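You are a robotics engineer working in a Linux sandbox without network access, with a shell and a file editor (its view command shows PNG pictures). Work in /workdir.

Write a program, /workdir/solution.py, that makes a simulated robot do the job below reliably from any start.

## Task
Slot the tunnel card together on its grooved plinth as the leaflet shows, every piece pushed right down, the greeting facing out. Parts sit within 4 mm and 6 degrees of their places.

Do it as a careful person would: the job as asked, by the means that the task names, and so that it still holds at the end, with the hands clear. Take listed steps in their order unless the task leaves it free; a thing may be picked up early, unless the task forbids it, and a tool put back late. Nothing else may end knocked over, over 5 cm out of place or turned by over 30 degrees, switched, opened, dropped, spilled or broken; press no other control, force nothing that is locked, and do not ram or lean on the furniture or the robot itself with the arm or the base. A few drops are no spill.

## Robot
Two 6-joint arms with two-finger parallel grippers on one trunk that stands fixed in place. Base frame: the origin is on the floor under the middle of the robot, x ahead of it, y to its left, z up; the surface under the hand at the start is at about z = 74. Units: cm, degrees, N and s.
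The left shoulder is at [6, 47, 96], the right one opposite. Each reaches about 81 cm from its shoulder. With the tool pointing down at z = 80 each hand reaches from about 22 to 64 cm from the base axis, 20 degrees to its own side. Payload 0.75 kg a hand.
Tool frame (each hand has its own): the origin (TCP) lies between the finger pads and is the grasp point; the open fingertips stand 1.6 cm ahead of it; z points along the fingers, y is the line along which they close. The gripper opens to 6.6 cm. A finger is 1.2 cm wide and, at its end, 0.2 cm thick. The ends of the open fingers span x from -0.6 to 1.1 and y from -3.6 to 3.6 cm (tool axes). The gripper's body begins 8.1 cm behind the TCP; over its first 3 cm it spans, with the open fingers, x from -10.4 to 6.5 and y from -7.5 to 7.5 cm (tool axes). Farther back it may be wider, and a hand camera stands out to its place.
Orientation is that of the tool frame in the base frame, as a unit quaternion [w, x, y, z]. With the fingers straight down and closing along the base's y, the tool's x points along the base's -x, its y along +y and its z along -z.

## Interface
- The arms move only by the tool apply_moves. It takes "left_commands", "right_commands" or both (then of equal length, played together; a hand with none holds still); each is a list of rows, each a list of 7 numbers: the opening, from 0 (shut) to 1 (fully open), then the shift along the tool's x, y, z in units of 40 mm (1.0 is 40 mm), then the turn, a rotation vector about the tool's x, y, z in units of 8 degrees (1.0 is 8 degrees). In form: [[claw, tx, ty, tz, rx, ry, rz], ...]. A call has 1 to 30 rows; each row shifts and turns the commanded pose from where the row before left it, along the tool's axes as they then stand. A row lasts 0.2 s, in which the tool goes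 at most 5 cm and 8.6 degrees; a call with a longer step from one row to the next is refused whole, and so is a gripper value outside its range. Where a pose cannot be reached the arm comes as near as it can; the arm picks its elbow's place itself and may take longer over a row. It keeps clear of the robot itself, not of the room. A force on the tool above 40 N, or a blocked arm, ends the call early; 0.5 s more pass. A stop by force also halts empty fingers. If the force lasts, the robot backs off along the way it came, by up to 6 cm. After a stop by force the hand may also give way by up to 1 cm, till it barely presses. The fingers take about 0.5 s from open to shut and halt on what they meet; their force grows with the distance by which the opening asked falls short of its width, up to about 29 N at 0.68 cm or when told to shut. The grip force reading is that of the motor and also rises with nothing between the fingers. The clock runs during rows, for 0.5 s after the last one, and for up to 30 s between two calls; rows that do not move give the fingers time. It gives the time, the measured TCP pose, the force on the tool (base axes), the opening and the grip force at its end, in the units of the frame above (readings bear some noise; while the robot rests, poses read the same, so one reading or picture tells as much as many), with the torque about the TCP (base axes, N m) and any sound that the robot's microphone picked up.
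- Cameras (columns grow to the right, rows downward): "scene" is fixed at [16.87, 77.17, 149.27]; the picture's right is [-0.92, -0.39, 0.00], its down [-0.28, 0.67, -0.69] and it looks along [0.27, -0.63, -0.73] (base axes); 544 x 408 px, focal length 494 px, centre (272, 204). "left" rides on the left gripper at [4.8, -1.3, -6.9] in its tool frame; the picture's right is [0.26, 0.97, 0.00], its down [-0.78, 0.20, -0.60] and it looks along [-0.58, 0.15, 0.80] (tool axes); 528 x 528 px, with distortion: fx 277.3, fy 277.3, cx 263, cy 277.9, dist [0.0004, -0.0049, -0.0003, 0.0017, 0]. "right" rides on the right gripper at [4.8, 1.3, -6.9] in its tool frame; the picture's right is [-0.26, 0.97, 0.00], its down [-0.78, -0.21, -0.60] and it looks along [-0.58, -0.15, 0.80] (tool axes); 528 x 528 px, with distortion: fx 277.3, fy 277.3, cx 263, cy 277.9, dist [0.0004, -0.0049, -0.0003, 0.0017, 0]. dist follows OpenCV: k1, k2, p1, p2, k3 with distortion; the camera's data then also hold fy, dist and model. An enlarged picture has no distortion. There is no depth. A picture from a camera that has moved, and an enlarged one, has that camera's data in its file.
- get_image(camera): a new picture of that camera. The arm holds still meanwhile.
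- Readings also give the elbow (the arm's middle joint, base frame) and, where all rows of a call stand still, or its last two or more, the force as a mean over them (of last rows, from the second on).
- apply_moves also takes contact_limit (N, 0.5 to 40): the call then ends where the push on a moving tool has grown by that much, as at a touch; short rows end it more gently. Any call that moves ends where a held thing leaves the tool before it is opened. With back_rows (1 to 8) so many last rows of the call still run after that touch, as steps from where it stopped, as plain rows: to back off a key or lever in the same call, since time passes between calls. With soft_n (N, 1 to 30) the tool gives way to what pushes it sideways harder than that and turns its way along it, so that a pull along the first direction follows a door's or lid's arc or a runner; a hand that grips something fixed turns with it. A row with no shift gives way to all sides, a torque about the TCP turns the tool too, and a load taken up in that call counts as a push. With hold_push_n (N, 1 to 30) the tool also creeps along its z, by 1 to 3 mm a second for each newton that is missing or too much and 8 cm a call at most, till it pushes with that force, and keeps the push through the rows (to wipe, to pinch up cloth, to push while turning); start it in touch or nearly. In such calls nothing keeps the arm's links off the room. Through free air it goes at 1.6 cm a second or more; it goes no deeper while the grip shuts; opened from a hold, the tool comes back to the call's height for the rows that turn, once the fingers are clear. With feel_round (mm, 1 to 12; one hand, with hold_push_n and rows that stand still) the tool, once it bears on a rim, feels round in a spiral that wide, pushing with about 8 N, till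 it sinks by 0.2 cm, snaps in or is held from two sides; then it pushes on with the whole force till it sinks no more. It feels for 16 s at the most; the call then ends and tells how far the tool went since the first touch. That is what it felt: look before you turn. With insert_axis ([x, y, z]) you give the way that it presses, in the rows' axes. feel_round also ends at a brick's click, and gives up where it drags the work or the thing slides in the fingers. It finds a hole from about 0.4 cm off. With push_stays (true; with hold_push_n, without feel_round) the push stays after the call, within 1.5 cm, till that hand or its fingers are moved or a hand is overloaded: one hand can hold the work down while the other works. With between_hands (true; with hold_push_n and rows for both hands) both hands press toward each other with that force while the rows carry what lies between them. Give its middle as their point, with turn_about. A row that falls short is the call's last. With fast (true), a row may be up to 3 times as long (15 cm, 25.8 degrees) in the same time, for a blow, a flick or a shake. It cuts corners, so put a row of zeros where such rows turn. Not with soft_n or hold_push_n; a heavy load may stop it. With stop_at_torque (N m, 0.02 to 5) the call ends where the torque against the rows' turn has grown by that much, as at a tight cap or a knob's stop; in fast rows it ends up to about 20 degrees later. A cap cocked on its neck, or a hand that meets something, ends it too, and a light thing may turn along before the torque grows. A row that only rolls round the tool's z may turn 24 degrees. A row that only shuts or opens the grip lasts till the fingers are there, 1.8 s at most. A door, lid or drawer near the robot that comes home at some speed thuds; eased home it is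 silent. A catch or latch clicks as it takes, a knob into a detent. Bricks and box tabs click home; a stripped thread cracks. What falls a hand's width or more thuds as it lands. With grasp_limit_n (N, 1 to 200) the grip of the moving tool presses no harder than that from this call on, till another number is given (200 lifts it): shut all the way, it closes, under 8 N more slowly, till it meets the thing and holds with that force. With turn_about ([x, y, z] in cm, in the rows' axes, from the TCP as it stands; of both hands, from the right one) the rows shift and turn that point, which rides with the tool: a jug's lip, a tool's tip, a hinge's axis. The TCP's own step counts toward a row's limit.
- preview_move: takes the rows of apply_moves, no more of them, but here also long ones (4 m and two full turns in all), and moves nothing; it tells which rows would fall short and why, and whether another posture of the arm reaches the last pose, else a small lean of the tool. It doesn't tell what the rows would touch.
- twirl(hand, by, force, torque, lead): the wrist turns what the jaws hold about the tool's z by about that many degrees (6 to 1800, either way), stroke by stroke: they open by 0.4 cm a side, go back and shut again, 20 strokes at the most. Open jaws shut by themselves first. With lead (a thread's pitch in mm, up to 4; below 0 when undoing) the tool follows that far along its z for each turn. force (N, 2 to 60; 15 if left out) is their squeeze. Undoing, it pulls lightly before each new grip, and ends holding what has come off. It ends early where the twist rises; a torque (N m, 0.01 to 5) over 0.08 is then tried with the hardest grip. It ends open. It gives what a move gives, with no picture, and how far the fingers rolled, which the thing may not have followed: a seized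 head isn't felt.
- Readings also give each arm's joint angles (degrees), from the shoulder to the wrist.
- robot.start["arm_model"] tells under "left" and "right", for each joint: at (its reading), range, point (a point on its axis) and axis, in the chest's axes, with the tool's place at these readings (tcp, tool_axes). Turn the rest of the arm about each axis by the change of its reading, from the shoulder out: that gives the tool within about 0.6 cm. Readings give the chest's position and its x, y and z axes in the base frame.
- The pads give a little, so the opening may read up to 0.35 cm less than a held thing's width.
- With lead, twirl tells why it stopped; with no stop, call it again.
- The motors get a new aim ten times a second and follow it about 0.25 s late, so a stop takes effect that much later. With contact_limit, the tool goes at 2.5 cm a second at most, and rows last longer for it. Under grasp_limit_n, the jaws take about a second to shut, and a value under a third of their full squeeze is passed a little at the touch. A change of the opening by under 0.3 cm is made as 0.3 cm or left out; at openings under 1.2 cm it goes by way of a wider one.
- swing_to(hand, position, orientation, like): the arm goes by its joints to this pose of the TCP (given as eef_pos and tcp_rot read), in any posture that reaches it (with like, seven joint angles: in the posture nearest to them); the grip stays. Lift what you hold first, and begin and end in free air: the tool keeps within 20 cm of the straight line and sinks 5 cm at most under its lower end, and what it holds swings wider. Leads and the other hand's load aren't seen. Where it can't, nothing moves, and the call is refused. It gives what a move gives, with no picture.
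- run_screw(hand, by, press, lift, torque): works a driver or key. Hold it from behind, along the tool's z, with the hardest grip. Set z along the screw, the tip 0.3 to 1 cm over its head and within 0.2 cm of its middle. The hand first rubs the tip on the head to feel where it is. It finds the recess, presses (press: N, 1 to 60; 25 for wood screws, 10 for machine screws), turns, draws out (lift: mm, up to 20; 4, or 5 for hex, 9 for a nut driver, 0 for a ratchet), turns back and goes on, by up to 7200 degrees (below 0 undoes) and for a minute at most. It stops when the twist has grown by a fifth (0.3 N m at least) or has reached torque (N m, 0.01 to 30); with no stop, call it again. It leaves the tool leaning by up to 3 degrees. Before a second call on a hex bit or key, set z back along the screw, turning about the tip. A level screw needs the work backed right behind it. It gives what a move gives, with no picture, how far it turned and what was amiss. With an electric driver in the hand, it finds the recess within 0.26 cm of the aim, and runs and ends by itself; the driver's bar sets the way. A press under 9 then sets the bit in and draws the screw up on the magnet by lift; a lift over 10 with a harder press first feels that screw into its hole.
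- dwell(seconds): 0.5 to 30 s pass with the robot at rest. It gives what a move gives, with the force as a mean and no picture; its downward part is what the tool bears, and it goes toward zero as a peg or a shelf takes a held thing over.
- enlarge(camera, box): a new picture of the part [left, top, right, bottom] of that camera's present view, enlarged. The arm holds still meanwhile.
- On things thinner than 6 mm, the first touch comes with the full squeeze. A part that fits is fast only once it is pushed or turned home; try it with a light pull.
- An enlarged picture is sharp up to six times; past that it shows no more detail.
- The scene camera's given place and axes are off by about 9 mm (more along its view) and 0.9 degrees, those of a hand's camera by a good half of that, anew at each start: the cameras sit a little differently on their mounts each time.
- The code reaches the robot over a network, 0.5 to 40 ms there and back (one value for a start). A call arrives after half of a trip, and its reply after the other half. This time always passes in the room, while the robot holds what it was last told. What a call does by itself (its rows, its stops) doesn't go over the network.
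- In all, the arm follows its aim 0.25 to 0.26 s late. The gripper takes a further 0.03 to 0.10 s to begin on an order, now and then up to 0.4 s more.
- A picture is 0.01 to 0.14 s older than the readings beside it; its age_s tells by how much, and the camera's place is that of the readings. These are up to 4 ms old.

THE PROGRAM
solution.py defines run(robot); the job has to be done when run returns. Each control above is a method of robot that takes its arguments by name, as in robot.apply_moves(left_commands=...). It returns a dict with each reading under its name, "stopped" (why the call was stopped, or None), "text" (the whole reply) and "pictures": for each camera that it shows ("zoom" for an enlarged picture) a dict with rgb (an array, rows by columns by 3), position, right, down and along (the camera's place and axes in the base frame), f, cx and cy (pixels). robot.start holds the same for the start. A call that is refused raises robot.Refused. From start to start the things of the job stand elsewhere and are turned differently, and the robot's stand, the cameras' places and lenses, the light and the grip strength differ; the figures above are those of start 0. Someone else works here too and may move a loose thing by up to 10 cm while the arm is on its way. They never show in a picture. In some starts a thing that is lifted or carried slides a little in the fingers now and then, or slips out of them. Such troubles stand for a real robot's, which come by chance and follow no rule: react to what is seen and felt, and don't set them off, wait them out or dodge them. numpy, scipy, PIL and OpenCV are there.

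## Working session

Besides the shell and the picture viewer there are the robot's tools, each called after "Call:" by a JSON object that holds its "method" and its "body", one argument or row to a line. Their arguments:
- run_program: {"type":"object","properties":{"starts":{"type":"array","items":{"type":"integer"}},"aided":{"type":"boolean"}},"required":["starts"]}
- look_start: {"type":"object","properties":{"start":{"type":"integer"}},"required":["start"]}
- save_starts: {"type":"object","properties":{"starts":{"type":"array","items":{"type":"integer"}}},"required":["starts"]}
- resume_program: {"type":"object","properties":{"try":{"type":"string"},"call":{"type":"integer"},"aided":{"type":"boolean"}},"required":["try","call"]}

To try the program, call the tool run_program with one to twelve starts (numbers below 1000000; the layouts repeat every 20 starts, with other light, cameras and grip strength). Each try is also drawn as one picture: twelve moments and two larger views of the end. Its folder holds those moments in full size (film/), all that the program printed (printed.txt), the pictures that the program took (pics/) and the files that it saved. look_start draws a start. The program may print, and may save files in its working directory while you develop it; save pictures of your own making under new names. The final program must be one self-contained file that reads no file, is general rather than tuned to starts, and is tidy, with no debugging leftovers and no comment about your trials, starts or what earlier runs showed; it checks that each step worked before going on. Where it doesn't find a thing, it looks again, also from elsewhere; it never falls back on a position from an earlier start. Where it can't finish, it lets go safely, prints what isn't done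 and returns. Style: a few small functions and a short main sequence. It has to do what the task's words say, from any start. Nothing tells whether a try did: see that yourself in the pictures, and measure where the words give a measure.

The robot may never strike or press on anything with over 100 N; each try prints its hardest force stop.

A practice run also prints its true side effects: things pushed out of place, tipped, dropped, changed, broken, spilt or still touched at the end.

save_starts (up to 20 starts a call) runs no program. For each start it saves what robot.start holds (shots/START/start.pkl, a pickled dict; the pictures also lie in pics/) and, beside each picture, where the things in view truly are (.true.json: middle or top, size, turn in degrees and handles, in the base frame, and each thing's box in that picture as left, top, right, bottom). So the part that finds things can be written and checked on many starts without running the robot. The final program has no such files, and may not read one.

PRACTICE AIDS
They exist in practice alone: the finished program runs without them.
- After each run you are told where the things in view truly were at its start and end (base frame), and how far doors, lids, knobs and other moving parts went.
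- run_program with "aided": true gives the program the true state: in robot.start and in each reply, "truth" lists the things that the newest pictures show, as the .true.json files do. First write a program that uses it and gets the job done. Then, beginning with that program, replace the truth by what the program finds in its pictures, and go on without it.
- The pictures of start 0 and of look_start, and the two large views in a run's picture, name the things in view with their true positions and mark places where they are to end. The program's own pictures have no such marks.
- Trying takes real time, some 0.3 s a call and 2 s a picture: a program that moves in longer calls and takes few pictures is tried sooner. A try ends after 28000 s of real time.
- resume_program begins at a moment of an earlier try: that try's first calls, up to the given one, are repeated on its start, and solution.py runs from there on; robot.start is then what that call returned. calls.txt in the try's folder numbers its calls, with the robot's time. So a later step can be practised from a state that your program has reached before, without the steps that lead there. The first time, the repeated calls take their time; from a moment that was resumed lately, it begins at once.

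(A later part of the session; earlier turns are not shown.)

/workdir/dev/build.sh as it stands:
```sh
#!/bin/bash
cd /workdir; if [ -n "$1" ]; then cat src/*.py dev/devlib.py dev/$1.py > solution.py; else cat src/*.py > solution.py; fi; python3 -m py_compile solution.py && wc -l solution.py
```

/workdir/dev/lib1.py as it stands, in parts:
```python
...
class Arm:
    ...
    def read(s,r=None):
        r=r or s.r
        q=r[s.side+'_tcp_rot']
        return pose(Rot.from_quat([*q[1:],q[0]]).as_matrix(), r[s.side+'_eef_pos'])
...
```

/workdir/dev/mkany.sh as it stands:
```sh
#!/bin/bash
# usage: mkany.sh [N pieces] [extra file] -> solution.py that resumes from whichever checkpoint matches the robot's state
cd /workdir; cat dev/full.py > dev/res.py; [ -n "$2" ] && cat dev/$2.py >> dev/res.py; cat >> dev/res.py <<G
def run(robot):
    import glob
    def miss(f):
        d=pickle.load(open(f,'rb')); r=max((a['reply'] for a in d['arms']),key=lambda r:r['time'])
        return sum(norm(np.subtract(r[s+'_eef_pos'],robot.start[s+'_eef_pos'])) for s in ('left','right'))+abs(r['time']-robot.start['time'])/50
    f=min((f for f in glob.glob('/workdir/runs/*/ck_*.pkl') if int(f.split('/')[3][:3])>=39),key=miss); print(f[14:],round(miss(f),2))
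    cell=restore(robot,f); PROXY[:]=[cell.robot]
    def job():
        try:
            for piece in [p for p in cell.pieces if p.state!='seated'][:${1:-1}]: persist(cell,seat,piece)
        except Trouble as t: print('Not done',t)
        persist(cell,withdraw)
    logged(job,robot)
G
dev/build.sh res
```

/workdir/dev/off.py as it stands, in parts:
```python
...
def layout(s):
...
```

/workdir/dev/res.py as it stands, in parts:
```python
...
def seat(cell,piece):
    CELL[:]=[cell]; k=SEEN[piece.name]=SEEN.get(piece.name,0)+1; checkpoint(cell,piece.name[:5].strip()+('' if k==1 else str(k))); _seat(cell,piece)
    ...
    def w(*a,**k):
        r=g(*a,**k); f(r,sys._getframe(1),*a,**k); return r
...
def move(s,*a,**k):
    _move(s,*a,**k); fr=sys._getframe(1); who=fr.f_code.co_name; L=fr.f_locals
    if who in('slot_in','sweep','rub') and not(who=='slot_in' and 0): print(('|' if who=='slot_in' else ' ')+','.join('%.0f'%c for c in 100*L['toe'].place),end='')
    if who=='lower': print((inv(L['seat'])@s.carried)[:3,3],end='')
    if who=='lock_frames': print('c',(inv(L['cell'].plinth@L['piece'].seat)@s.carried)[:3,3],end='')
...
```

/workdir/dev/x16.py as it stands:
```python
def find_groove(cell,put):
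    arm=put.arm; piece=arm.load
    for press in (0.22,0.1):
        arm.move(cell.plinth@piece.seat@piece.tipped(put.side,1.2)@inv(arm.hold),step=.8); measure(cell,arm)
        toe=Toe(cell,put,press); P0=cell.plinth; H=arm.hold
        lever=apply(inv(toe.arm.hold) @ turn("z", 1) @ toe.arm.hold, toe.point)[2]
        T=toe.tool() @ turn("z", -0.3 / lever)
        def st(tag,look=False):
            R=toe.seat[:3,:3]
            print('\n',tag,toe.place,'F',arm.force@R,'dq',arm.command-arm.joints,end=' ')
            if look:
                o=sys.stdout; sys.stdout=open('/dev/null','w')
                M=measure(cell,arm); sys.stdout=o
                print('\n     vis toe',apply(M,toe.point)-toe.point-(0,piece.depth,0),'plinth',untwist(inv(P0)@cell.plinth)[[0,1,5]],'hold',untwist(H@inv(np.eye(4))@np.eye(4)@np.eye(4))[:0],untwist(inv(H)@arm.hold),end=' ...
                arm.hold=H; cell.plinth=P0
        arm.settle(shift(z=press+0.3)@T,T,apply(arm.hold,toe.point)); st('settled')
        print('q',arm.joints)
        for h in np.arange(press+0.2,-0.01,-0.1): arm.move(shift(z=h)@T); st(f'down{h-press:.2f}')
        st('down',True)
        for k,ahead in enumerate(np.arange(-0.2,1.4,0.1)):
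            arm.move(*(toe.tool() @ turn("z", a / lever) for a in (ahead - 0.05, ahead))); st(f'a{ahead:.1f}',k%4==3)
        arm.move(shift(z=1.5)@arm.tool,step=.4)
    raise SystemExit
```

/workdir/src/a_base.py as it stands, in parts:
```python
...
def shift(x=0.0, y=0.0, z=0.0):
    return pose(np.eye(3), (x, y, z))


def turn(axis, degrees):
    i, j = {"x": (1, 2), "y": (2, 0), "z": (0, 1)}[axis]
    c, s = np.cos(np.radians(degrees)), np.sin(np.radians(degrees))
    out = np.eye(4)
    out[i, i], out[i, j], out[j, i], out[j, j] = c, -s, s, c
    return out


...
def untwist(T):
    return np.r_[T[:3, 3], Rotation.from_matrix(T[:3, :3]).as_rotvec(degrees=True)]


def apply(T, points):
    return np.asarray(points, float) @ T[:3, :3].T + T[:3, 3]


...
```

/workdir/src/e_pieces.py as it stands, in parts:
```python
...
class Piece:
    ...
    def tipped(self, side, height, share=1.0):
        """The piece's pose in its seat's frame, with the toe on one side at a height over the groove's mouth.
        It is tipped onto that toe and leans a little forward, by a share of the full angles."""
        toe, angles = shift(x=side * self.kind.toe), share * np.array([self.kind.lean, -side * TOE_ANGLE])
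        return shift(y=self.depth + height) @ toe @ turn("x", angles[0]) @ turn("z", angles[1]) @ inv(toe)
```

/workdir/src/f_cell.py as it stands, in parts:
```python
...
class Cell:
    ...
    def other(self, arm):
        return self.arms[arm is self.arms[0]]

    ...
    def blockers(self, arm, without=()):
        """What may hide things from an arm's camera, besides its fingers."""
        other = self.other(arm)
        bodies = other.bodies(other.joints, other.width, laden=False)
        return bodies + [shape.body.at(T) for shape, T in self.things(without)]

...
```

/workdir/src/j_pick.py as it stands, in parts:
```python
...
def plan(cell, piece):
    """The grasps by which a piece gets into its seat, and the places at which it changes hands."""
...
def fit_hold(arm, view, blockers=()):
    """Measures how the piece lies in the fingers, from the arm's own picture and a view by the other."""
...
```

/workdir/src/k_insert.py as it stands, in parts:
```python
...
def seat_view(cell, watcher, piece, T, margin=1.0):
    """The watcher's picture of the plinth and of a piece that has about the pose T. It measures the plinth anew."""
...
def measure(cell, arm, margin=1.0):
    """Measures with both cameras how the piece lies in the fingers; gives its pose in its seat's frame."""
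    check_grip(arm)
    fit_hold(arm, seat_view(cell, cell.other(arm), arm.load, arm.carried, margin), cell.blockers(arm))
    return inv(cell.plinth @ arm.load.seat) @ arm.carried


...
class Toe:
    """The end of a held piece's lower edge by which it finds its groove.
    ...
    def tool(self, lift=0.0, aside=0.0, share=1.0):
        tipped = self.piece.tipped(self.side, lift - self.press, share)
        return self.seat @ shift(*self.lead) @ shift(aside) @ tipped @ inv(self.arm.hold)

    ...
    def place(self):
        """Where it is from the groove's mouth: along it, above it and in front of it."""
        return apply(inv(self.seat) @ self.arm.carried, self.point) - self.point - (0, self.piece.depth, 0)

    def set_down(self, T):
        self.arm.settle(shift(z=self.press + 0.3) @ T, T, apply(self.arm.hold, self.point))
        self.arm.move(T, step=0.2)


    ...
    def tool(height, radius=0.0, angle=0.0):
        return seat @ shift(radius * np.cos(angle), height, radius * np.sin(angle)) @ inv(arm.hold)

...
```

```bash
cd /workdir; cat runs/067_start84/log.txt | cut -c1-200 | grep -v "^$" | tail -68
```

```text
CHECKPOINT purpl 143
== purple frame waiting r+4.8/+45c 0.48 1 0 143
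L 0.99 [0.06 0.19 0.01 0.17 0.09 0.05]
L 0.75 [ 0.01  0.05 -0.    3.74  0.06  0.1 ]
closed [-0.05 -0.    0.03] 0.14 153
P 0.87 [ 0.03 -0.02 -0.08] P 0.89 [ 0.01 -0.01 -0.01] 0.83 0.83 0.82 d [ 0.04  0.    0.02 -0.01  0.08 -0.26] at [ 0.21  6.83  0.    7.33  0.45 -7.75] 160
P 0.87 [ 0.01 -0.01  0.01] 0.84 0.83 0.83 d [ 0.01  0.04 -0.   -0.01  0.    0.03] at [ 0.23  3.01 -0.03  7.28  0.56 -7.42] 164
P 0.87 [ 0.01 -0.01  0.01] 0.83 0.83 0.83 d [ 0.02  0.    0.01  0.   -0.02  0.05] at [ 0.3   2.94  0.03  7.12  0.55 -7.27] 168
 settled [-0.32  0.37 -0.26] F [-2.24  3.   -2.65] dq [ 0.12  0.22  0.76  1.   -0.36 -0.51] q [  35.63   32.57   94.28   72.39   42.29 -115.86]
 down0.20 [-0.29  0.29 -0.27] F [-2.04  3.1  -2.84] dq [ 0.16  0.26  0.74  1.04 -0.39 -0.53] 
 down0.10 [-0.25  0.21 -0.26] F [0.28 3.9  1.01] dq [ 0.13  0.38  0.63  1.12 -0.27 -0.58] 
 down0.00 [-0.27  0.08 -0.29] F [-0.02  4.5   0.8 ] dq [ 0.12  0.33  0.59  0.9  -0.19 -0.34] 
 down-0.10 [-0.29  0.08 -0.28] F [0.77 4.4  1.32] dq [ 0.16  0.4   0.63  0.91 -0.33 -0.5 ] 
 down-0.20 [-0.29  0.08 -0.34] F [-0.85  4.8  -2.42] dq [ 0.14  0.52  0.66  1.06 -0.24 -0.58] 
 down [-0.29  0.08 -0.34] F [-0.85  4.8  -2.42] dq [ 0.14  0.52  0.66  1.06 -0.24 -0.58] 
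     vis toe [-0.37  0.04 -0.3 ] plinth [ 0.01 -0.01  0.01] hold [] [ 0.03 -0.01 -0.    0.04  0.    0.05]
 a-0.2 [-0.33  0.06 -0.24] F [2.87 0.9  1.56] dq [ 0.29 -0.12  0.34  0.95 -0.03 -0.17] 
 a-0.1 [-0.42  0.05 -0.06] F [1.44 1.5  2.73] dq [ 0.18 -0.13  0.36  0.9  -0.   -0.32] 
 a0.0 [-0.43  0.04  0.04] F [1.94 1.5  2.94] dq [ 0.17 -0.14  0.38  0.91  0.   -0.34] 
 a0.1 [-0.49  0.06  0.12] F [1.66 1.4  2.04] dq [ 0.18 -0.14  0.28  0.4   0.04  0.08] 
     vis toe [-0.55  0.04  0.09] plinth [ 0.01 -0.   -0.  ] hold [] [-0.01  0.01 -0.04  0.27  0.07  0.06]
 a0.2 [-0.49  0.06  0.12] F [-0.65  0.   -2.21] dq [ 0.15 -0.51  0.25  0.3   0.13  0.68] 
 a0.3 [-0.5   0.04  0.33] F [ 1.85 -0.9   2.54] dq [ 0.16 -0.52  0.31  0.47  0.03  0.02] 
 a0.4 [-0.47  0.05  0.35] F [-2.24 -0.5  -2.75] dq [ 0.14 -0.48  0.33  0.67  0.09  0.3 ] 
 a0.5 [-0.46  0.04  0.46] F [ 0.21 -1.   -0.3 ] dq [ 0.18 -0.49  0.3   0.55  0.05  0.26] 
     vis toe [-0.52  0.02  0.32] plinth [ 0.01 -0.01 -0.  ] hold [] [-0.01 -0.   -0.13  0.78  0.14 -0.01]
 a0.6 [-0.47  0.07  0.5 ] F [-1.15  0.6  -2.33] dq [ 0.18 -0.45  0.29  0.55  0.11  0.45] 
 a0.7 [-0.48  0.06  0.64] F [-1.66 -0.1  -1.74] dq [ 0.18 -0.43  0.21  0.36  0.17  0.31] 
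 a0.8 [-0.49  0.06  0.71] F [-1.04  0.8  -2.62] dq [ 0.17 -0.44  0.28  0.49  0.14  0.43] 
 a0.9 [-0.5   0.06  0.84] F [1.13 1.6  3.12] dq [ 0.19 -0.48  0.38  0.68  0.02  0.12] 
     vis toe [-0.56  0.02  0.74] plinth [-0.   -0.01 -0.03] hold [] [-0.04 -0.02 -0.12  0.73  0.13 -0.09]
 a1.0 [-0.52  0.09  0.89] F [-0.55  0.3  -2.41] dq [ 0.15 -0.4   0.26  0.45  0.17  0.55] 
 a1.1 [-0.53  0.07  1.09] F [ 1.22 -0.2   3.63] dq [ 0.19 -0.49  0.44  0.77 -0.06 -0.19] 
 a1.2 [-0.51  0.06  1.13] F [-1.34  0.5  -2.93] dq [ 0.14 -0.41  0.34  0.78  0.14  0.05] 
 a1.3 [-0.58  0.1   1.18] F [-1.46 -0.4  -1.73] dq [ 0.18 -0.48  0.39  0.5  -0.03  0.62] 
     vis toe [-0.65  0.04  1.2 ] plinth [-0.   -0.01 -0.03] hold [] [-0.02  0.01 -0.02  0.05  0.   -0.09]P 0.88 [ 0.   -0.01 -0.02] 0.76 0.76 0.76 d [ 0.01 -0.    0.    0.08 -0.   -0.16] at [ 0.04  2.
 settled [-0.34  0.4  -0.24] F [-2.64  2.   -2.96] dq [-0.05  0.5   0.21  0.29  0.18  0.34] q [  35.85   32.3    94.75   72.78   41.7  -116.33]
 down0.20 [-0.28  0.33 -0.25] F [1.18 3.4  1.02] dq [-0.06  0.59  0.23  0.64  0.26 -0.08] 
 down0.10 [-0.31  0.26 -0.25] F [1.49 4.   0.53] dq [-0.01  0.55  0.33  0.65  0.07 -0.05] 
 down0.00 [-0.28  0.11 -0.27] F [-0.5   3.    0.19] dq [0.02 0.48 0.37 0.71 0.03 0.01] 
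 down-0.10 [-0.28  0.1  -0.27] F [1.37 4.4  1.23] dq [ 0.02  0.59  0.35  0.75  0.03 -0.15] 
 down [-0.28  0.1  -0.27] F [1.37 4.4  1.23] dq [ 0.02  0.59  0.35  0.75  0.03 -0.15] 
     vis toe [-0.39  0.02 -0.24] plinth [ 0.   -0.   -0.02] hold [] [-0.02 -0.01  0.   -0.07  0.01 -0.01]
 a-0.2 [-0.31  0.06 -0.04] F [ 0.27 -1.    1.51] dq [ 0.13 -0.39 -0.11  0.6   0.21  0.12] 
 a-0.1 [-0.3   0.06  0.04] F [ 1.85 -0.9   2.24] dq [ 0.14 -0.4  -0.03  0.75  0.16  0.05] 
 a0.0 [-0.33  0.08  0.13] F [ 0.43 -0.3   3.11] dq [ 0.11 -0.35 -0.11  0.54  0.3   0.1 ] 
 a0.1 [-0.33  0.08  0.21] F [ 1.76 -0.8   1.74] dq [ 0.14 -0.38 -0.02  0.65  0.19  0.14] 
     vis toe [-0.44  0.03  0.2 ] plinth [-0.02  0.02  0.01] hold [] [-0.04 -0.02 -0.02  0.03  0.03  0.03]
 a0.2 [-0.37  0.08  0.31] F [ 1.77 -1.3   1.64] dq [ 0.09 -0.4   0.06  0.74  0.25 -0.07] 
 a0.3 [-0.38  0.08  0.41] F [ 2.35 -1.    2.35] dq [ 0.13 -0.44  0.12  0.72  0.12 -0.07] 
 a0.4 [-0.39  0.08  0.5 ] F [ 1.27 -0.9   1.63] dq [ 0.12 -0.45  0.19  0.85  0.08 -0.14] 
 a0.5 [-0.41  0.08  0.57] F [ 1.06 -0.1   1.72] dq [ 0.14 -0.45  0.14  0.65  0.08  0.17] 
     vis toe [-0.48  0.05  0.59] plinth [-0.03  0.02  0.  ] hold [] [-0.03 -0.04  0.01 -0.11  0.01  0.02]
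 a0.6 [-0.4   0.09  0.62] F [1.44 0.9  3.03] dq [ 0.07 -0.37  0.09  0.72  0.33  0.24] 
 a0.7 [-0.44  0.11  0.73] F [ 2.16 -0.4   1.85] dq [ 0.15 -0.43  0.16  0.56  0.1   0.26] 
 a0.8 [-0.43  0.12  0.81] F [0.57 0.2  1.41] dq [ 0.12 -0.39  0.18  0.76  0.17  0.16] 
 a0.9 [-0.46  0.12  0.92] F [0.56 0.1  2.11] dq [ 0.13 -0.41  0.2   0.67  0.14  0.06] 
     vis toe [-0.53  0.06  0.94] plinth [-0.02  0.02 -0.01] hold [] [-0.04 -0.03  0.01 -0.16 -0.01  0.04]
 a1.0 [-0.46  0.13  0.96] F [-0.96 -0.3  -1.92] dq [ 0.14 -0.41  0.23  0.71  0.13  0.39] 
 a1.1 [-0.47  0.13  1.1 ] F [1.16 0.6  2.02] dq [ 0.16 -0.44  0.29  0.79  0.03  0.11] 
 a1.2 [-0.48  0.14  1.17] F [2.05 0.2  2.44] dq [ 0.11 -0.38  0.2   0.68  0.21  0.25] 
 a1.3 [-0.49  0.14  1.27] F [-1.56  0.7  -1.73] dq [ 0.14 -0.39  0.2   0.65  0.15  0.38] 
     vis toe [-0.56  0.08  1.31] plinth [-0.03  0.02  0.01] hold [] [-0.05 -0.02  0.01 -0.17  0.    0.08]
```

```bash
cd /workdir; python3 - <<'E'
s=open('dev/x16.py').read()
s=s.replace("M=measure(cell,arm); sys.stdout=o","fit_hold(arm, seat_view(cell, cell.other(arm), arm.load, arm.carried, 1.0), cell.blockers(arm)); M=inv(cell.plinth@piece.seat)@arm.carried; sys.stdout=o")
s=s.replace("(0.22,0.1)","(0.22,0.35)").replace("k%4==3","k%3==2").replace("np.arange(-0.2,1.4,0.1)","np.arange(-0.2,1.0,0.1)").replace(",'hold',untwist(H@inv(np.eye(4))@np.eye(4)@np.eye(4))[:0]",",'hold'")
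open('dev/x16.py','w').write(s)
E
dev/mkany.sh 1 x16
```

```text
1778 solution.py
```

Call:
{"method": "resume_program", "body": {
  "try": "066_start84",
  "call": 143
}}

```text
start 84: the program ran to its end; ended at 443 s after 92 calls; force stops 0; side effects: layer purple is still touched; picture: runs/068_start84/film.png
truly, at the start (base frame, cm): grooved plinth middle [46.8, 4.4, 76.3], turned -91.0 degrees; yellow back panel middle [56.4, 36.0, 80.7], turned -91.0 degrees; purple frame middle [45.4, -27.4, 80.7], turned -91.0 degrees; green frame middle [37.1, 36.4, 80.7], turned -91.0 degrees; pink frame middle [54.9, -27.6, 80.7], turned -91.0 degrees; white frame middle [46.6, 36.2, 80.7], turned -91.0 degrees; slotted strip middle [51.1, 21.1, 76.8], turned -91.0 degrees; slotted strip middle [41.6, 21.3, 76.8], turned -91.0 degrees; orange card butterfly middle [36.2, -24.4, 78.1], turned -91.0 degrees; blue card butterfly middle [36.5, -12.4, 78.1], turned -91.0 degrees; greeting plaque middle [48.5, -12.5, 76.9], turned -91.0 degrees; grey project board middle [45.8, 4.4, 75.1], turned -91.0 degrees; tunnel card leaflet middle [75.9, -1.7, 87.3], turned -91.0 degrees
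truly, at the end (base frame, cm): grooved plinth middle [40.2, 1.4, 76.3], turned -92.0 degrees; yellow back panel middle [46.1, 1.2, 81.9], turned -92.0 degrees; purple frame middle [43.8, 0.6, 85.0], turned -96.0 degrees; green frame middle [37.0, 36.4, 80.7], turned -91.0 degrees; pink frame middle [54.6, -27.6, 80.7], turned -91.0 degrees; white frame middle [46.5, 36.2, 80.7], turned -91.0 degrees; slotted strip middle [51.1, 21.1, 76.8], turned -91.0 degrees; slotted strip middle [41.6, 21.3, 76.8], turned -91.0 degrees; orange card butterfly middle [36.0, -24.4, 78.1], turned -91.0 degrees; blue card butterfly middle [36.3, -12.4, 78.1], turned -91.0 degrees; greeting plaque middle [48.3, -12.5, 76.9], turned -91.0 degrees; grey project board middle [45.7, 4.4, 75.1], turned -91.0 degrees; tunnel card leaflet middle [75.9, -1.7, 87.3], turned -91.0 degrees
067_start84/ck_purpl.pkl 0.07
```

```bash
cd /workdir; cat runs/068_start84/log.txt | cut -c1-200 | grep -v "^$" | tail -n +9
```

```text
 settled [-0.32  0.34 -0.31] F [-1.75  4.7  -2.54] dq [ 0.14  0.36  0.65  0.55 -0.4   0.09] q [  35.57   32.69   94.06   72.09   42.47 -115.73]
 down0.20 [-0.3   0.27 -0.27] F [-1.25  4.2  -2.43] dq [ 0.11  0.44  0.67  0.83 -0.41 -0.3 ] 
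 down0.10 [-0.28  0.13 -0.28] F [-1.64  3.5  -2.74] dq [ 0.13  0.39  0.67  0.8  -0.4  -0.24] 
 down0.00 [-0.27  0.09 -0.3 ] F [-1.25  4.4  -2.33] dq [ 0.11  0.53  0.5   0.64 -0.21 -0.12] 
 down-0.10 [-0.28  0.1  -0.3 ] F [ 0.51  5.6  -0.69] dq [ 0.15  0.6   0.59  0.77 -0.38 -0.33] 
 down-0.20 [-0.29  0.1  -0.33] F [0.28 6.4  0.91] dq [ 0.16  0.71  0.57  0.75 -0.37 -0.33] 
 down [-0.29  0.1  -0.33] F [0.28 6.4  0.91] dq [ 0.16  0.71  0.57  0.75 -0.37 -0.33] 
     vis toe [-0.37  0.02 -0.29] plinth [ 0.    0.01 -0.01] hold [-0.   -0.06  0.02 -0.18  0.01  0.11]
 a-0.2 [-0.33  0.09 -0.35] F [-1.33  6.   -3.43] dq [ 0.15  0.71  0.54  0.28  0.   -0.11] 
 a-0.1 [-0.34  0.07 -0.24] F [-1.51  7.3  -4.03] dq [0.14 0.72 0.44 0.09 0.   0.25] 
 a0.0 [-0.34  0.07 -0.18] F [-0.31  5.8   0.59] dq [0.12 0.72 0.51 0.27 0.02 0.25] 
     vis toe [-0.4  -0.   -0.32] plinth [ 0.   -0.   -0.02] hold [ 0.05 -0.07 -0.12  0.73  0.17  0.23]
 a0.1 [-0.34  0.06 -0.16] F [1.29 5.6  0.43] dq [0.13 0.72 0.47 0.09 0.07 0.82] 
 a0.2 [-0.35  0.05 -0.04] F [0.07 6.6  1.2 ] dq [0.15 0.7  0.5  0.08 0.01 0.73] 
 a0.3 [-0.35  0.05  0.07] F [2.78 6.9  5.56] dq [ 0.19  0.66  0.59  0.21 -0.11  0.41] 
     vis toe [-0.39  0.01 -0.29] plinth [-0.   -0.02 -0.04] hold [ 0.02 -0.05 -0.32  2.01  0.38  0.18]
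 a0.4 [-0.33  0.04  0.13] F [0.96 6.1  1.92] dq [ 0.24  0.67  0.53  0.03 -0.09  0.64] 
 a0.5 [-0.32  0.03  0.2 ] F [0.37 5.3  1.51] dq [ 0.27  0.65  0.6   0.17 -0.14  0.59] 
 a0.6 [-0.31  0.04  0.28] F [0.79 5.3  0.42] dq [ 0.28  0.66  0.6   0.17 -0.09  0.45] 
     vis toe [-0.37  0.01 -0.22] plinth [ 0.   -0.02 -0.06] hold [-0.01 -0.05 -0.44  2.76  0.47  0.05]
 a0.7 [-0.29  0.04  0.34] F [-0.32  6.7   1.09] dq [ 0.27  0.69  0.65  0.39 -0.03  0.34] 
 a0.8 [-0.24 -0.07  0.37] F [-2.42  4.5  -3.95] dq [ 0.34  0.58  0.57  0.15 -0.01  0.98] 
 a0.9 [-0.21 -0.13  0.53] F [-0.19  3.9  -0.3 ] dq [0.31 0.59 0.52 0.32 0.07 0.67] 
     vis toe [-0.32 -0.18  0.04] plinth [ 0.02 -0.08 -0.3 ] hold [-0.07 -0.02 -0.3   2.23  1.15 -0.18]P 0.87 [ 0.13 -0.34 -1.92] 0.78 0.78 0.78 d [ 0.03  0.02  0.    0.04  0.01 -0.29] at [-0.17  2.69 
 settled [-0.31  0.38 -0.3 ] F [-1.83  3.1  -2.88] dq [ 0.    0.3   0.58  0.66 -0.16 -0.01] q [  36.35   31.06   96.86   74.     39.93 -116.4 ]
 down0.20 [-0.26  0.37 -0.34] F [-2.14  3.4  -3.17] dq [ 0.08  0.38  0.67  0.97 -0.28 -0.25] 
 down0.10 [-0.29  0.37 -0.4 ] F [-0.83  3.8  -2.59] dq [ 0.09  0.48  0.59  0.65 -0.19 -0.01] 
 down0.00 [-0.3   0.21 -0.37] F [-1.52  3.8  -1.38] dq [ 0.06  0.45  0.53  0.55 -0.14  0.11] 
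 down-0.10 [-0.27  0.1  -0.4 ] F [-0.82  4.2  -1.49] dq [ 0.1   0.38  0.68  0.83 -0.22 -0.17] 
 down-0.20 [-0.28  0.1  -0.4 ] F [ 0.28  4.1  -1.6 ] dq [ 0.08  0.54  0.57  0.7  -0.11 -0.23] 
 down-0.30 [-0.31  0.1  -0.41] F [1.   4.9  0.09] dq [ 0.13  0.58  0.68  0.82 -0.33 -0.34] 
 down [-0.31  0.1  -0.41] F [1.   4.9  0.09] dq [ 0.13  0.58  0.68  0.82 -0.33 -0.34] 
     vis toe [-0.38  0.02 -0.35] plinth [0.   0.04 0.  ] hold [-0.02 -0.03  0.01 -0.05 -0.01  0.03]
 a-0.2 [-0.31  0.1  -0.37] F [-0.94  6.4  -3.19] dq [ 0.11  0.65  0.69  0.85 -0.19  0.02] 
 a-0.1 [-0.33  0.08 -0.31] F [0.12 5.7  1.5 ] dq [ 0.11  0.66  0.57  0.44 -0.08  0.46] 
 a0.0 [-0.31  0.08 -0.28] F [-1.74  5.4  -3.18] dq [0.14 0.67 0.55 0.31 0.05 0.4 ] 
     vis toe [-0.4   0.03 -0.33] plinth [-0.01  0.04  0.01] hold [-0.04 -0.02 -0.1   0.67  0.22  0.05]
 a0.1 [-0.32  0.07 -0.26] F [-0.73  6.1  -2.59] dq [0.15 0.67 0.47 0.01 0.12 1.02] 
 a0.2 [-0.33  0.06 -0.13] F [-1.14  5.1  -3.29] dq [ 0.2   0.65  0.46 -0.18  0.04  0.86] 
 a0.3 [-0.31  0.04 -0.01] F [-0.08  5.8   2.  ] dq [0.19 0.65 0.52 0.1  0.04 0.5 ] 
     vis toe [-0.41  0.02 -0.31] plinth [-0.01  0.04  0.01] hold [-0.06 -0.02 -0.33  2.14  0.42 -0.04]
 a0.4 [-0.28  0.07  0.09] F [1.22 6.3  1.69] dq [0.22 0.71 0.49 0.17 0.02 0.45] 
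 a0.5 [-0.27  0.07  0.08] F [-0.83  5.   -2.49] dq [0.27 0.71 0.47 0.02 0.03 1.  ] 
 a0.6 [-0.27  0.06  0.23] F [1.72 5.2  1.38] dq [0.27 0.73 0.46 0.07 0.03 0.61] 
     vis toe [-0.38  0.02 -0.25] plinth [-0.    0.03 -0.02] hold [-0.08  0.01 -0.47  2.96  0.5  -0.17]
 a0.7 [-0.23  0.03  0.29] F [1.61 5.9  0.98] dq [0.27 0.71 0.49 0.25 0.1  0.57] 
 a0.8 [-0.23  0.03  0.37] F [0.41 6.2  0.9 ] dq [ 0.37  0.68  0.52  0.18 -0.03  0.59] 
 a0.9 [-0.19  0.02  0.38] F [1.71 6.7  0.48] dq [0.34 0.69 0.61 0.48 0.2  0.29] 
     vis toe [-0.35  0.02 -0.14] plinth [-0.    0.02 -0.04] hold [-0.15  0.03 -0.52  3.19  0.46 -0.4 ]
```

```bash
cd /workdir; cat > dev/x16.py <<'E'
def find_groove(cell,put):
    arm=put.arm; piece=arm.load
    for press in (0.22,0.35,0.22,0.15):
        arm.move(cell.plinth@piece.seat@piece.tipped(put.side,1.2)@inv(arm.hold),step=.8); measure(cell,arm)
        toe=Toe(cell,put,press); P0=cell.plinth; H=arm.hold
        lever=apply(inv(toe.arm.hold) @ turn("z", 1) @ toe.arm.hold, toe.point)[2]
        T=toe.tool() @ turn("z", -0.3 / lever)
        def st(tag,look=False):
            R=toe.seat[:3,:3]
            print('\n',tag,toe.place,'F %.1f'%(arm.force@R)[1],'p %.2f'%toe.press,end=' ')
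            if look:
                o=sys.stdout; sys.stdout=open('/dev/null','w')
                fit_hold(arm, seat_view(cell, cell.other(arm), arm.load, arm.carried, 1.0), cell.blockers(arm)); M=inv(cell.plinth@piece.seat)@arm.carried; sys.stdout=o
                print('vis toe',apply(M,toe.point)-toe.point-(0,piece.depth,0),'plinth',untwist(inv(P0)@cell.plinth)[[0,1,5]],'hold',untwist(inv(H)@arm.hold)[3:],end='')
                arm.hold=H; cell.plinth=P0
        toe.set_down(T); st('down'); n=0
        for k,ahead in enumerate(np.arange(-0.2,2.0,0.1)):
            toe.press += np.clip(toe.place[1] - 0.08, 0, 0.05) + 0.007
            arm.move(*(toe.tool() @ turn("z", a / lever) for a in (ahead - 0.05, ahead)))
            if toe.place[2]>0.25: n+=1; st(f'a{ahead:.1f}',n%2)
            if toe.place[1]<-0.1 or toe.place[2]>0.9: break
        arm.move(toe.tool()@turn('z',0.1/lever)); st('back',True)
        arm.move(shift(z=1.5)@arm.tool,step=.4)
    raise SystemExit
E
dev/mkany.sh 1 x16
```

```text
1779 solution.py
```

Call:
{"method": "resume_program", "body": {
  "try": "066_start84",
  "call": 143
}}

```text
start 84: the program ran to its end; ended at 502 s after 166 calls; force stops 0; side effects: layer purple is still touched; picture: runs/069_start84/film.png
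truly, at the start (base frame, cm): grooved plinth middle [46.8, 4.4, 76.3], turned -91.0 degrees; yellow back panel middle [56.4, 36.0, 80.7], turned -91.0 degrees; purple frame middle [45.4, -27.4, 80.7], turned -91.0 degrees; green frame middle [37.1, 36.4, 80.7], turned -91.0 degrees; pink frame middle [54.9, -27.6, 80.7], turned -91.0 degrees; white frame middle [46.6, 36.2, 80.7], turned -91.0 degrees; slotted strip middle [51.1, 21.1, 76.8], turned -91.0 degrees; slotted strip middle [41.6, 21.3, 76.8], turned -91.0 degrees; orange card butterfly middle [36.2, -24.4, 78.1], turned -91.0 degrees; blue card butterfly middle [36.5, -12.4, 78.1], turned -91.0 degrees; greeting plaque middle [48.5, -12.5, 76.9], turned -91.0 degrees; grey project board middle [45.8, 4.4, 75.1], turned -91.0 degrees; tunnel card leaflet middle [75.9, -1.7, 87.3], turned -91.0 degrees
truly, at the end (base frame, cm): grooved plinth middle [39.8, 1.5, 76.3], turned -93.0 degrees; yellow back panel middle [45.4, 1.1, 81.9], turned -93.0 degrees; purple frame middle [42.7, 0.5, 84.5], turned -92.0 degrees; green frame middle [37.1, 36.4, 80.7], turned -91.0 degrees; pink frame middle [54.8, -27.6, 80.7], turned -91.0 degrees; white frame middle [46.6, 36.2, 80.7], turned -91.0 degrees; slotted strip middle [51.1, 21.1, 76.8], turned -91.0 degrees; slotted strip middle [41.6, 21.3, 76.8], turned -91.0 degrees; orange card butterfly middle [36.2, -24.4, 78.1], turned -91.0 degrees; blue card butterfly middle [36.5, -12.4, 78.1], turned -91.0 degrees; grey project board middle [45.8, 4.4, 75.1], turned -91.0 degrees; tunnel card leaflet middle [75.9, -1.7, 87.3], turned -91.0 degrees
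068_start84/ck_purpl.pkl 0.07
```

```bash
cd /workdir; cat runs/069_start84/log.txt | cut -c1-150 | grep -v "^$" | tail -n +9
```

```text
 down [-0.26  0.08 -0.35] F 6.0 p 0.22 
 a0.6 [-0.31  0.02  0.26] F 6.2 p 0.28 vis toe [-0.32  0.02 -0.27] plinth [ 0.02 -0.01 -0.  ] hold [2.82 0.68 0.2 ]
 a0.7 [-0.3   0.02  0.3 ] F 7.0 p 0.29 
 a0.8 [-0.26  0.01  0.33] F 7.2 p 0.30 vis toe [-0.32  0.03 -0.21] plinth [ 0.02 -0.01 -0.01] hold [3.13 0.7  0.23]
 a0.9 [-0.26  0.06  0.34] F 6.3 p 0.30 
 a1.0 [-0.27  0.04  0.5 ] F 6.7 p 0.31 vis toe [-0.31  0.02 -0.19] plinth [ 0.02 -0.02 -0.04] hold [3.58 0.72 0.08]
 a1.1 [-0.25  0.04  0.52] F 7.2 p 0.32 
 a1.2 [-0.26  0.05  0.67] F 6.4 p 0.33 vis toe [-0.3   0.01 -0.12] plinth [ 0.02 -0.02 -0.04] hold [3.96 0.69 0.02]
 a1.3 [-0.26  0.02  0.75] F 6.2 p 0.33 
 a1.4 [-0.26  0.03  0.86] F 6.6 p 0.34 vis toe [-0.29  0.   -0.04] plinth [ 0.02 -0.03 -0.07] hold [ 4.57  0.76 -0.08]
 a1.5 [-0.24  0.03  0.84] F 6.1 p 0.35 
 a1.6 [-0.17 -0.09  0.92] F 5.0 p 0.35 vis toe [-0.27 -0.14  0.06] plinth [ 0.01 -0.19 -0.62] hold [ 3.28  1.34 -0.15]
 back [-0.17 -0.37  0.11] F 3.7 p 0.35 vis toe [-0.3  -0.45 -0.  ] plinth [ 0.01 -0.21 -0.72] hold [-0.91  0.01  0.05]P 0.86 [ 0.09 -0.26 -1.09] 0.34 
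 down [-0.27  0.09 -0.33] F 5.0 p 0.35 
 a0.7 [-0.36  0.03  0.3 ] F 6.1 p 0.43 vis toe [-0.41  0.03 -0.22] plinth [ 0.02  0.02 -0.01] hold [3.18 0.55 0.03]
 a0.8 [-0.31  0.03  0.35] F 5.7 p 0.43 
 a0.9 [-0.35  0.05  0.36] F 5.3 p 0.44 vis toe [-0.4   0.03 -0.06] plinth [ 0.02  0.01 -0.02] hold [2.65 0.5  0.07]
 a1.0 [-0.35  0.04  0.55] F 6.6 p 0.45 
 a1.1 [-0.34  0.04  0.62] F 6.3 p 0.45 vis toe [-0.39  0.   -0.02] plinth [ 0.02  0.01 -0.04] hold [ 3.63  0.51 -0.02]
 a1.2 [-0.21 -0.1   0.7 ] F 4.2 p 0.46 
 back [-0.2  -0.42  0.07] F 3.2 p 0.46 vis toe [-0.33 -0.48  0.  ] plinth [ 0.02 -0.19 -0.79] hold [-0.91 -0.18 -0.04]P 0.87 [ 0.02 -0.19 -0.8 ] 0.79 
 down [-0.21  0.1  -0.4 ] F 6.6 p 0.22 
 a0.7 [-0.3   0.05  0.28] F 5.8 p 0.34 vis toe [-0.34  0.03 -0.29] plinth [ 0.   -0.   -0.01] hold [3.24 0.64 0.12]
 a0.8 [-0.3   0.07  0.29] F 5.6 p 0.35 
 a0.9 [-0.3   0.07  0.41] F 6.7 p 0.36 vis toe [-0.33  0.03 -0.22] plinth [ 0.   -0.01 -0.03] hold [3.54 0.62 0.11]
 a1.0 [-0.26  0.06  0.41] F 5.1 p 0.36 
 a1.1 [-0.28  0.05  0.5 ] F 5.9 p 0.37 vis toe [-0.33  0.01 -0.19] plinth [-0.01 -0.03 -0.06] hold [3.79 0.66 0.  ]
 a1.2 [-0.3   0.06  0.59] F 6.7 p 0.38 
 a1.3 [-0.26  0.04  0.65] F 6.5 p 0.38 vis toe [-0.32 -0.01 -0.09] plinth [-0.01 -0.04 -0.07] hold [3.77 0.61 0.02]
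 a1.4 [-0.27  0.03  0.74] F 6.7 p 0.39 
 a1.5 [-0.17 -0.18  1.04] F 6.4 p 0.40 vis toe [-0.3  -0.25  0.05] plinth [-0.03 -0.25 -1.  ] hold [ 3.21  1.62 -0.3 ]
 back [-0.13 -0.38  0.12] F 4.3 p 0.40 vis toe [-0.31 -0.47 -0.  ] plinth [-0.03 -0.25 -1.  ] hold [-1.18 -0.09 -0.06]P 0.86 [ 0.09 -0.33 -1.34] 0.85 
 down [-0.19  0.1  -0.31] F 5.6 p 0.15 
 a0.5 [-0.22  0.03  0.32] F 4.9 p 0.24 vis toe [-0.33  0.01 -0.22] plinth [-0.01 -0.   -0.02] hold [2.94 0.77 0.02]
 a0.6 [-0.25  0.03  0.38] F 5.2 p 0.25 
 a0.7 [-0.25  0.02  0.45] F 5.5 p 0.25 vis toe [-0.32  0.   -0.04] plinth [-0.01 -0.01 -0.03] hold [ 2.73  0.73 -0.01]
 a0.8 [-0.26 -0.04  0.58] F 3.4 p 0.26 
 a0.9 [-0.22 -0.11  0.71] F 3.5 p 0.27 vis toe [-0.34 -0.12  0.06] plinth [-0.02 -0.21 -0.78] hold [ 2.13  0.79 -0.09]
 back [-0.15 -0.17  0.21] F 2.8 p 0.27 vis toe [-0.32 -0.24 -0.  ] plinth [-0.02 -0.22 -0.85] hold [-0.41  0.13  0.01]
```

```bash
cd /workdir; python3 - <<'E'
import glob,re
for f in sorted(glob.glob('runs/06[56]*/log.txt')):
    name=''
    for l in open(f):
        if l.startswith('=='): w=l.split(); name=w[1][:3]+' '+w[-5]
        if '|' in l and ' at [' in l and name[:3] in('yel','pur','gre','pin','whi') and '+1.0' not in name and '-1.0' not in name:
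            a=l[:l.find('P ')].split('|'); d=re.findall(r'\[([^\]]*)\]',l); f2=lambda s:[float(x) for x in s.split()]
            P,D,A=map(f2,d[-3:]); s=1 if '+' in name.split('/')[0] else -1
            print(f[5:16][8:],name.ljust(17),len(a[0].split()),a[0].split()[-1].split(',')[2].rjust(3),'along',' '.join('%3d'%(s*int(x.split(',')[0])) for x in [a[0].split()[-1]]+a[1:]),'| Px %5.2f rot %5.2f x %5.2f y %.2f'%(s*P[0],s*D[5],s*A[0],A[1]))
E
```

```text
t75 yel l-5.1/-45h    13  51 along -24 -10  -7  -1   3   4 | Px -0.01 rot -0.02 x -0.01 y 0.49
t75 pur r+5.1/+45c    5  10 along -41 -10   1   4   0   4 | Px  0.11 rot -0.10 x  0.07 y 0.36
t75 gre l-5.1/-45h    14  61 along -27  -9  -9  -9  -2  -1 | Px  0.05 rot -0.09 x  0.05 y 0.60
t75 pin r+5.1/+45c    9  35 along -37 -12   1   5   9  14 | Px  0.15 rot -0.08 x  0.04 y 0.44
t75 whi l-5.1/-45h    13  63 along -32 -11 -12  -8   3   0 | Px  0.06 rot -0.14 x  0.08 y 0.43
t73 yel l-4.0/-45h    12  69 along -47  -9   1  -6  -4   1 | Px  0.01 rot -0.19 x -0.06 y 0.32
t73 pur r+4.8/+45c    8  28 along -37 -29  -2   2   7  10 | Px  0.01 rot -0.28 x -0.04 y 0.48
t73 gre l-4.8/-45h    12  62 along -32  -3   3   5   2  -6 | Px -0.06 rot -0.99 x -0.09 y 0.45
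t73 pin r+4.8/+45c    12  68 along -27 -17   0  -2   5  14 | Px  0.10 rot -0.48 x  0.04 y 0.46
t73 whi l-4.8/-45h    8  55 along -22  -8   6   7  10  13 | Px  0.12 rot -0.45 x  0.05 y 0.51
t74 yel l-4.0/-45h    12  39 along -14   6   5   5   6   3 | Px -0.01 rot -0.03 x -0.05 y 0.44
t74 pur r+4.8/+45c    13  81 along -24 -10  19   5   5   6 | Px -0.09 rot -0.13 x -0.01 y 0.40
t74 gre l-4.8/-45h    14  51 along -14   3   1  -1   0   4 | Px -0.04 rot -0.47 x -0.04 y 0.55
t74 pin r+4.8/+45c    11  64 along -28  -3  12  10  11   9 | Px  0.06 rot -0.29 x -0.07 y 0.37
t74 whi l-4.8/-45h    9  53 along  -5  -3   0   4   6  -6 | Px -0.12 rot -0.34 x -0.16 y 0.92
t74 whi l-4.8/-45h    13  60 along -36 -17 -15  -5  -5 -14 | Px -0.14 rot -0.50 x -0.10 y 0.78
t76 yel l-4.0/-45h    14  56 along -25  -3   2   2  -3  -6 | Px -0.04 rot -0.27 x -0.08 y 0.41
t76 pur r+4.8/+45c    12  43 along -22  -3  -6  -2   2  -5 | Px -0.15 rot -0.19 x -0.07 y 0.78
t76 gre l-4.8/-45h    11  58 along -17   1  -2  -8  -3   4 | Px  0.02 rot -0.22 x -0.10 y 0.48
t76 pin r+4.8/+45c    9  40 along -27 -13 -17 -12   3   4 | Px  0.02 rot -0.23 x -0.07 y 0.53
t76 whi l-4.8/-45h    12  49 along -23  -4  -1   5   8   9 | Px  0.02 rot -0.49 x -0.05 y 0.46
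t77 yel l-4.0/-45h    9  48 along -29   5   2   4   9   5 | Px  0.00 rot  0.04 x -0.07 y 0.37
t77 pur r+4.8/+45c    14  70 along -25  -4  -3  -7  -1 -18 | Px -0.14 rot -0.62 x -0.08 y 0.79
t77 gre l-4.8/-45h    14  99 along -31  -4   3   0   1   0 | Px -0.13 rot -1.39 x -0.21 y 0.87
t77 gre l-4.8/-45h    4  35 along -36 -16   2   6   5   7 | Px  0.01 rot -0.22 x -0.04 y 0.59
t77 pin r+4.8/+45c    16  73 along -30  -9  -2  -5  -1   3 | Px  0.03 rot -0.14 x  0.04 y 0.21
t77 whi l-4.8/-45h    6  38 along -34 -12   1   3  -3   0 | Px  0.02 rot -0.23 x -0.07 y 0.49
t78 yel l-4.0/-45h    10  58 along -39 -10   0  -4   4   1 | Px  0.05 rot -0.10 x -0.02 y 0.45
t78 pur r+4.8/+45c    13  32 along -18   1   2   0  -2   6 | Px -0.03 rot -0.55 x  0.01 y 0.45
t78 gre l-4.8/-45h    10  50 along -35  -5  -6   0  -2  -5 | Px  0.05 rot -0.27 x -0.01 y 0.61
t78 pin r+4.8/+45c    12  31 along -13   0  10  10   7   5 | Px  0.08 rot -0.54 x -0.02 y 0.36
t78 whi l-4.8/-45h    16  82 along -32  -7  -4   2  -1  -3 | Px  0.02 rot -0.67 x -0.07 y 0.48
t79 yel l-4.0/-45h    10  49 along -39 -14   5   7  11   8 | Px  0.01 rot -0.09 x -0.01 y 0.39
t79 pur r+4.8/+45c    9  43 along -22  -7  12   5  -2 -16 | Px -0.10 rot -0.39 x -0.07 y 0.86
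t79 gre l-4.8/-45h    12  79 along -34  -5  -5   7  10  10 | Px  0.09 rot  0.04 x  0.02 y 0.44
t79 pin r+4.8/+45c    6  15 along  -4   1   6   8  13  20 | Px  0.05 rot -0.34 x  0.03 y 0.46
t79 whi l-4.8/-45h    7  46 along -49 -17   1  -3   4  15 | Px  0.02 rot -0.07 x  0.02 y 0.57
t80 yel l-4.0/-45h    12  54 along -14  -3  -5  -8   5   1 | Px  0.01 rot -0.20 x -0.08 y 0.54
t80 pur r+4.8/+45c    9  24 along  -6  15   0   5  -9 -18 | Px  0.02 rot -1.00 x -0.44 y 1.09
t80 pur r+4.8/+45c    9  29 along -12 -16  13  12  17   7 | Px -0.01 rot -0.29 x -0.06 y 0.67
t80 gre l-4.8/-45h    10  36 along -11  -4   4   6  -4  -1 | Px -0.05 rot  0.05 x  0.02 y 0.70
t80 pin r+4.8/+45c    12  43 along -23 -10  24   3   8  -4 | Px -0.17 rot -1.76 x -0.26 y 0.99
t80 pin r+4.8/+45c    15  57 along -10 -12  13  32  10   0 | Px -0.27 rot -1.66 x -0.17 y 0.88
t80 pin r+4.7/+44c    11  44 along  -6  -6   6   8  -3 -13 | Px  0.04 rot -1.58 x -0.47 y 1.09
t80 pin r+4.7/+44c    15  40 along -35 -10   3  11  15  10 | Px -0.16 rot -2.10 x -0.21 y 0.90
t80 pin r+4.7/+44c    12  37 along  -9   0   1   1  14  23 | Px  0.32 rot  0.77 x -0.03 y 0.40
t80 whi l-4.8/-45h    7  31 along -28 -16   1   2   6   6 | Px  0.02 rot -0.16 x -0.01 y 0.44
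t84 yel l-4.0/-45h    7  27 along -14   1  -1  -3  -4   6 | Px  0.01 rot -0.19 x  0.00 y 0.39
t84 pur r+4.8/+45c    15  62 along -18  -5  -1  -5   5  -7 | Px -0.12 rot -0.83 x -0.13 y 0.92
t84 pur r+5.2/+34c    15  57 along -14  -1  -4   1  -3 -18 | Px -0.10 rot -0.96 x -0.15 y 0.91
```

```bash
cd /workdir; cat dev/t9.py; cat dev/off.py; cat dev/ed.py
```

```text
exec(open('/workdir/dev/off.py').read())
def desc(g):
    t=apply(g.tool,(0,0,TIP)); return f"{g.arm.side[0]}{t[0]:+.1f}/{np.degrees(np.arctan2(-g.tool[0,2],-g.tool[1,2])):+.0f}{'c' if g.tool[0,0]>0 else 'h'}"
rng=np.random.default_rng(int(sys.argv[1]) if len(sys.argv)>1 else 0); k=len(sys.argv)>1
for s in range(20):
    cell=layout(s); cell.plinth=cell.board@shift(np.clip(cell.board[1,3],-2,3.5)+k*rng.uniform(-1.5,1.5),np.clip(33.5 - cell.board[0, 3], -5.5, -2)+k*rng.uniform(-3,1),2.4)@turn('z',k*rng.uniform(-6,6)); row=[]; t0=time.time()
    for a in cell.arms: a.errors=k*rng.normal(size=18)*ERROR_SPREAD
    for p in cell.pieces:
        try: r=plan(cell,p)
        except Trouble: r=None
        if r is None: row.append('NONE')
        else:
            b=r[0][-1]; p.seat=b.seat
            if p.kind is KINDS['panel']: row.append('>'.join(map(desc,r[0]))+("S" if b.short else "")+f" {b.cost:.1f}")
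        p.state='seated'
    print(s,' | '.join(row),round(time.time()-t0))
import glob
exec(''.join(open(f).read() for f in sorted(glob.glob('/workdir/src/*.py')))+open('/workdir/dev/devlib.py').read())
def grid(view,T,half,scale,step=1.0):
    im=np.nan_to_num(view.plan(T,half,scale)); im=(255*(im/255)**.75).astype('uint8')[::-1].copy(); ov=im.copy()
    H,W=im.shape[:2]
    for x in np.arange(-int(half[0]),half[0],step):
        u=int(round((x+half[0])*scale-.5)); cv2.line(ov,(u,0),(u,H),(255,0,0) if x==0 else (0,255,255),1); cv2.putText(im,'%g'%x,(u+2,12),0,.4,(255,255,0))
    for y in np.arange(-int(half[1]),half[1],step):
        v=int(round((half[1]-y)*scale-.5)); cv2.line(ov,(0,v),(W,v),(255,0,0) if y==0 else (0,255,255),1); cv2.putText(im,'%g'%y,(2,v-2),0,.4,(255,255,0))
    return cv2.addWeighted(im,.7,ov,.3,0)
def stack(ims,name='/workdir/pics/a.png',cols=1):
    h=max(i.shape[0] for i in ims); w=max(i.shape[1] for i in ims)
    if cols==1: out=np.vstack([np.pad(i,((0,4),(0,w-i.shape[1]),(0,0))) for i in ims])
    else:
        ims=[np.pad(i,((0,h+4-i.shape[0]),(0,w+4-i.shape[1]),(0,0))) for i in ims]; ims+=[ims[0]*0]*(-len(ims)%cols)
        out=np.vstack([np.hstack(ims[k:k+cols]) for k in range(0,len(ims),cols)])
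    Image.fromarray(out).save(name)
import json
def layout(s):
    class Rb: pass
    rb=Rb(); rb.start=pickle.load(open(f'/workdir/shots/{s}/start.pkl','rb')); T={}
    for f in glob.glob(f'/workdir/shots/{s}/pics/*.true.json'):
        for t in json.load(open(f))['things']: T[t['name']]=t
    cell=Cell(rb); b=T['grey project board']; p=T['grooved plinth']
    cell.board=shift(*b['centre'])@turn('z',b['yaw']); cell.plinth=shift(*p['centre'][:2],77.5)@turn('z',p['yaw'])
    cell.pieces=[Piece(n,shift(*HOLDERS[k][1:])) for n,k in zip(PIECES,(0,4,2,3,1,5,6,9,8,7))]
    for q in cell.pieces: q.holder=cell.board@q.berth; q.pose=q.holder@UPRIGHT
    for a in cell.arms: a.joints=a.aim=HOME
    return cell
def sub(f,a,b):
    p='/workdir/src/'+f+'.py'; s=open(p).read(); assert s.count(a)==1,(f,s.count(a),a); open(p,'w').write(s.replace(a,b))
def span(f,a,b,new):
    """replace from the start of a up to the start of b (b=None: to the end)"""
    p='/workdir/src/'+f+'.py'; s=open(p).read(); assert s.count(a)==1,(f,s.count(a),a); i=s.index(a); j=len(s) if b is None else s.index(b,i+1)
    open(p,'w').write(s[:i]+new+s[j:])
```

```bash
cd /workdir; cat > dev/t10.py <<'E'
exec(open('/workdir/dev/off.py').read())
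rng=np.random.default_rng(0)
for s in map(int,sys.argv[1:]):
  for X in (29,30.5,32,33.5):
    cell=layout(s); y=X-cell.board[0,3]
    cell.plinth=cell.board@shift(np.clip(cell.board[1,3],-2,3.5),y,2.4); row=[]; t0=time.time()
    for p in cell.pieces:
        try: r=plan(cell,p)
        except Trouble: r=None
        if r is None: row.append('NONE')
        else:
            b=r[0][-1]; p.seat=b.seat
            row.append(f"{len(r[0])}{b.arm.side[0]}"+("S" if b.short else "")+f"{b.cost:.1f}")
        p.state='seated'
    print(s,X,'%.1f'%y,' '.join(row),round(time.time()-t0),flush=True)
E
(python3 dev/t10.py 12 3 > /tmp/a.txt &  python3 dev/t10.py 14 9 > /tmp/b.txt; wait); cat /tmp/a.txt /tmp/b.txt
```

```text
12 29 -7.5 1l0.1 1r0.5 1l0.5 1r0.5 1l0.5 1l0.5 1l0.5 1l0.4 1r0.4 1r0.6 5
12 30.5 -6.0 1l0.1 1r0.5 1l0.5 1r0.5 1l0.5 1l0.5 1l0.5 1l0.3 1r0.3 1r0.8 5
12 32 -4.5 1l0.1 1r0.5 1l0.5 1r0.5 1l0.5 1l0.5 1l0.5 1l0.2 1r0.2 1r0.7 5
12 33.5 -3.0 1l0.1 1r0.5 1l0.5 1r0.5 1l0.5 1l0.5 1l0.5 1l0.2 1r0.2 1r0.6 5
3 29 -9.0 1l0.1 1l0.5 1l0.5 1r0.5 1l0.5 1l0.5 1l0.5 2l0.3 1r0.5 1l0.6 6
3 30.5 -7.5 1l0.1 1l0.5 1l0.5 1r0.5 1l0.5 1l0.5 1l0.5 1l0.6 1r0.4 1l0.6 6
3 32 -6.0 1l0.1 1r0.5 1l0.5 1r0.5 1l0.5 1l0.5 1l0.5 1l0.5 1r0.1 1l0.6 6
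3 33.5 -4.5 1l0.1 1r0.5 1l0.5 1r0.5 1l0.5 1l0.5 1l0.5 1l0.4 1r0.1 1l0.7 7
14 29 -8.0 1l0.1 1r0.5 1l0.5 1r0.5 1l0.5 1l0.5 1l0.5 2l0.3 1r0.3 1r0.6 6
14 30.5 -6.5 1l0.1 1r0.5 1l0.5 1r0.5 1l0.5 1l0.5 1l0.5 2l0.2 1r0.3 1r0.6 6
14 32 -5.0 1l0.1 1r0.5 1l0.5 1r0.5 1l0.5 1l0.5 1l0.6 2l0.2 1r0.2 1r0.6 4
14 33.5 -3.5 1l0.1 1r0.5 1l0.5 1r0.5 1l0.5 1l0.5 1l0.7 2l0.2 1r0.2 1r0.6 5
9 29 -8.0 1l0.1 1r0.5 1l0.5 1r0.5 1l0.5 1l0.5 1l0.5 2l0.3 1r0.3 1r0.6 5
9 30.5 -6.5 1l0.1 1r0.5 1l0.5 1r0.5 1l0.5 1l0.5 1l0.5 2l0.2 1r0.3 1r0.6 5
9 32 -5.0 1l0.1 1r0.5 1l0.5 1r0.5 1l0.5 1l0.5 1l0.6 2l0.2 1r0.2 1r0.6 4
9 33.5 -3.5 1l0.1 1r0.5 1l0.5 1r0.5 1l0.5 1l0.5 1l0.7 2l0.2 1r0.2 1r0.6 5
```

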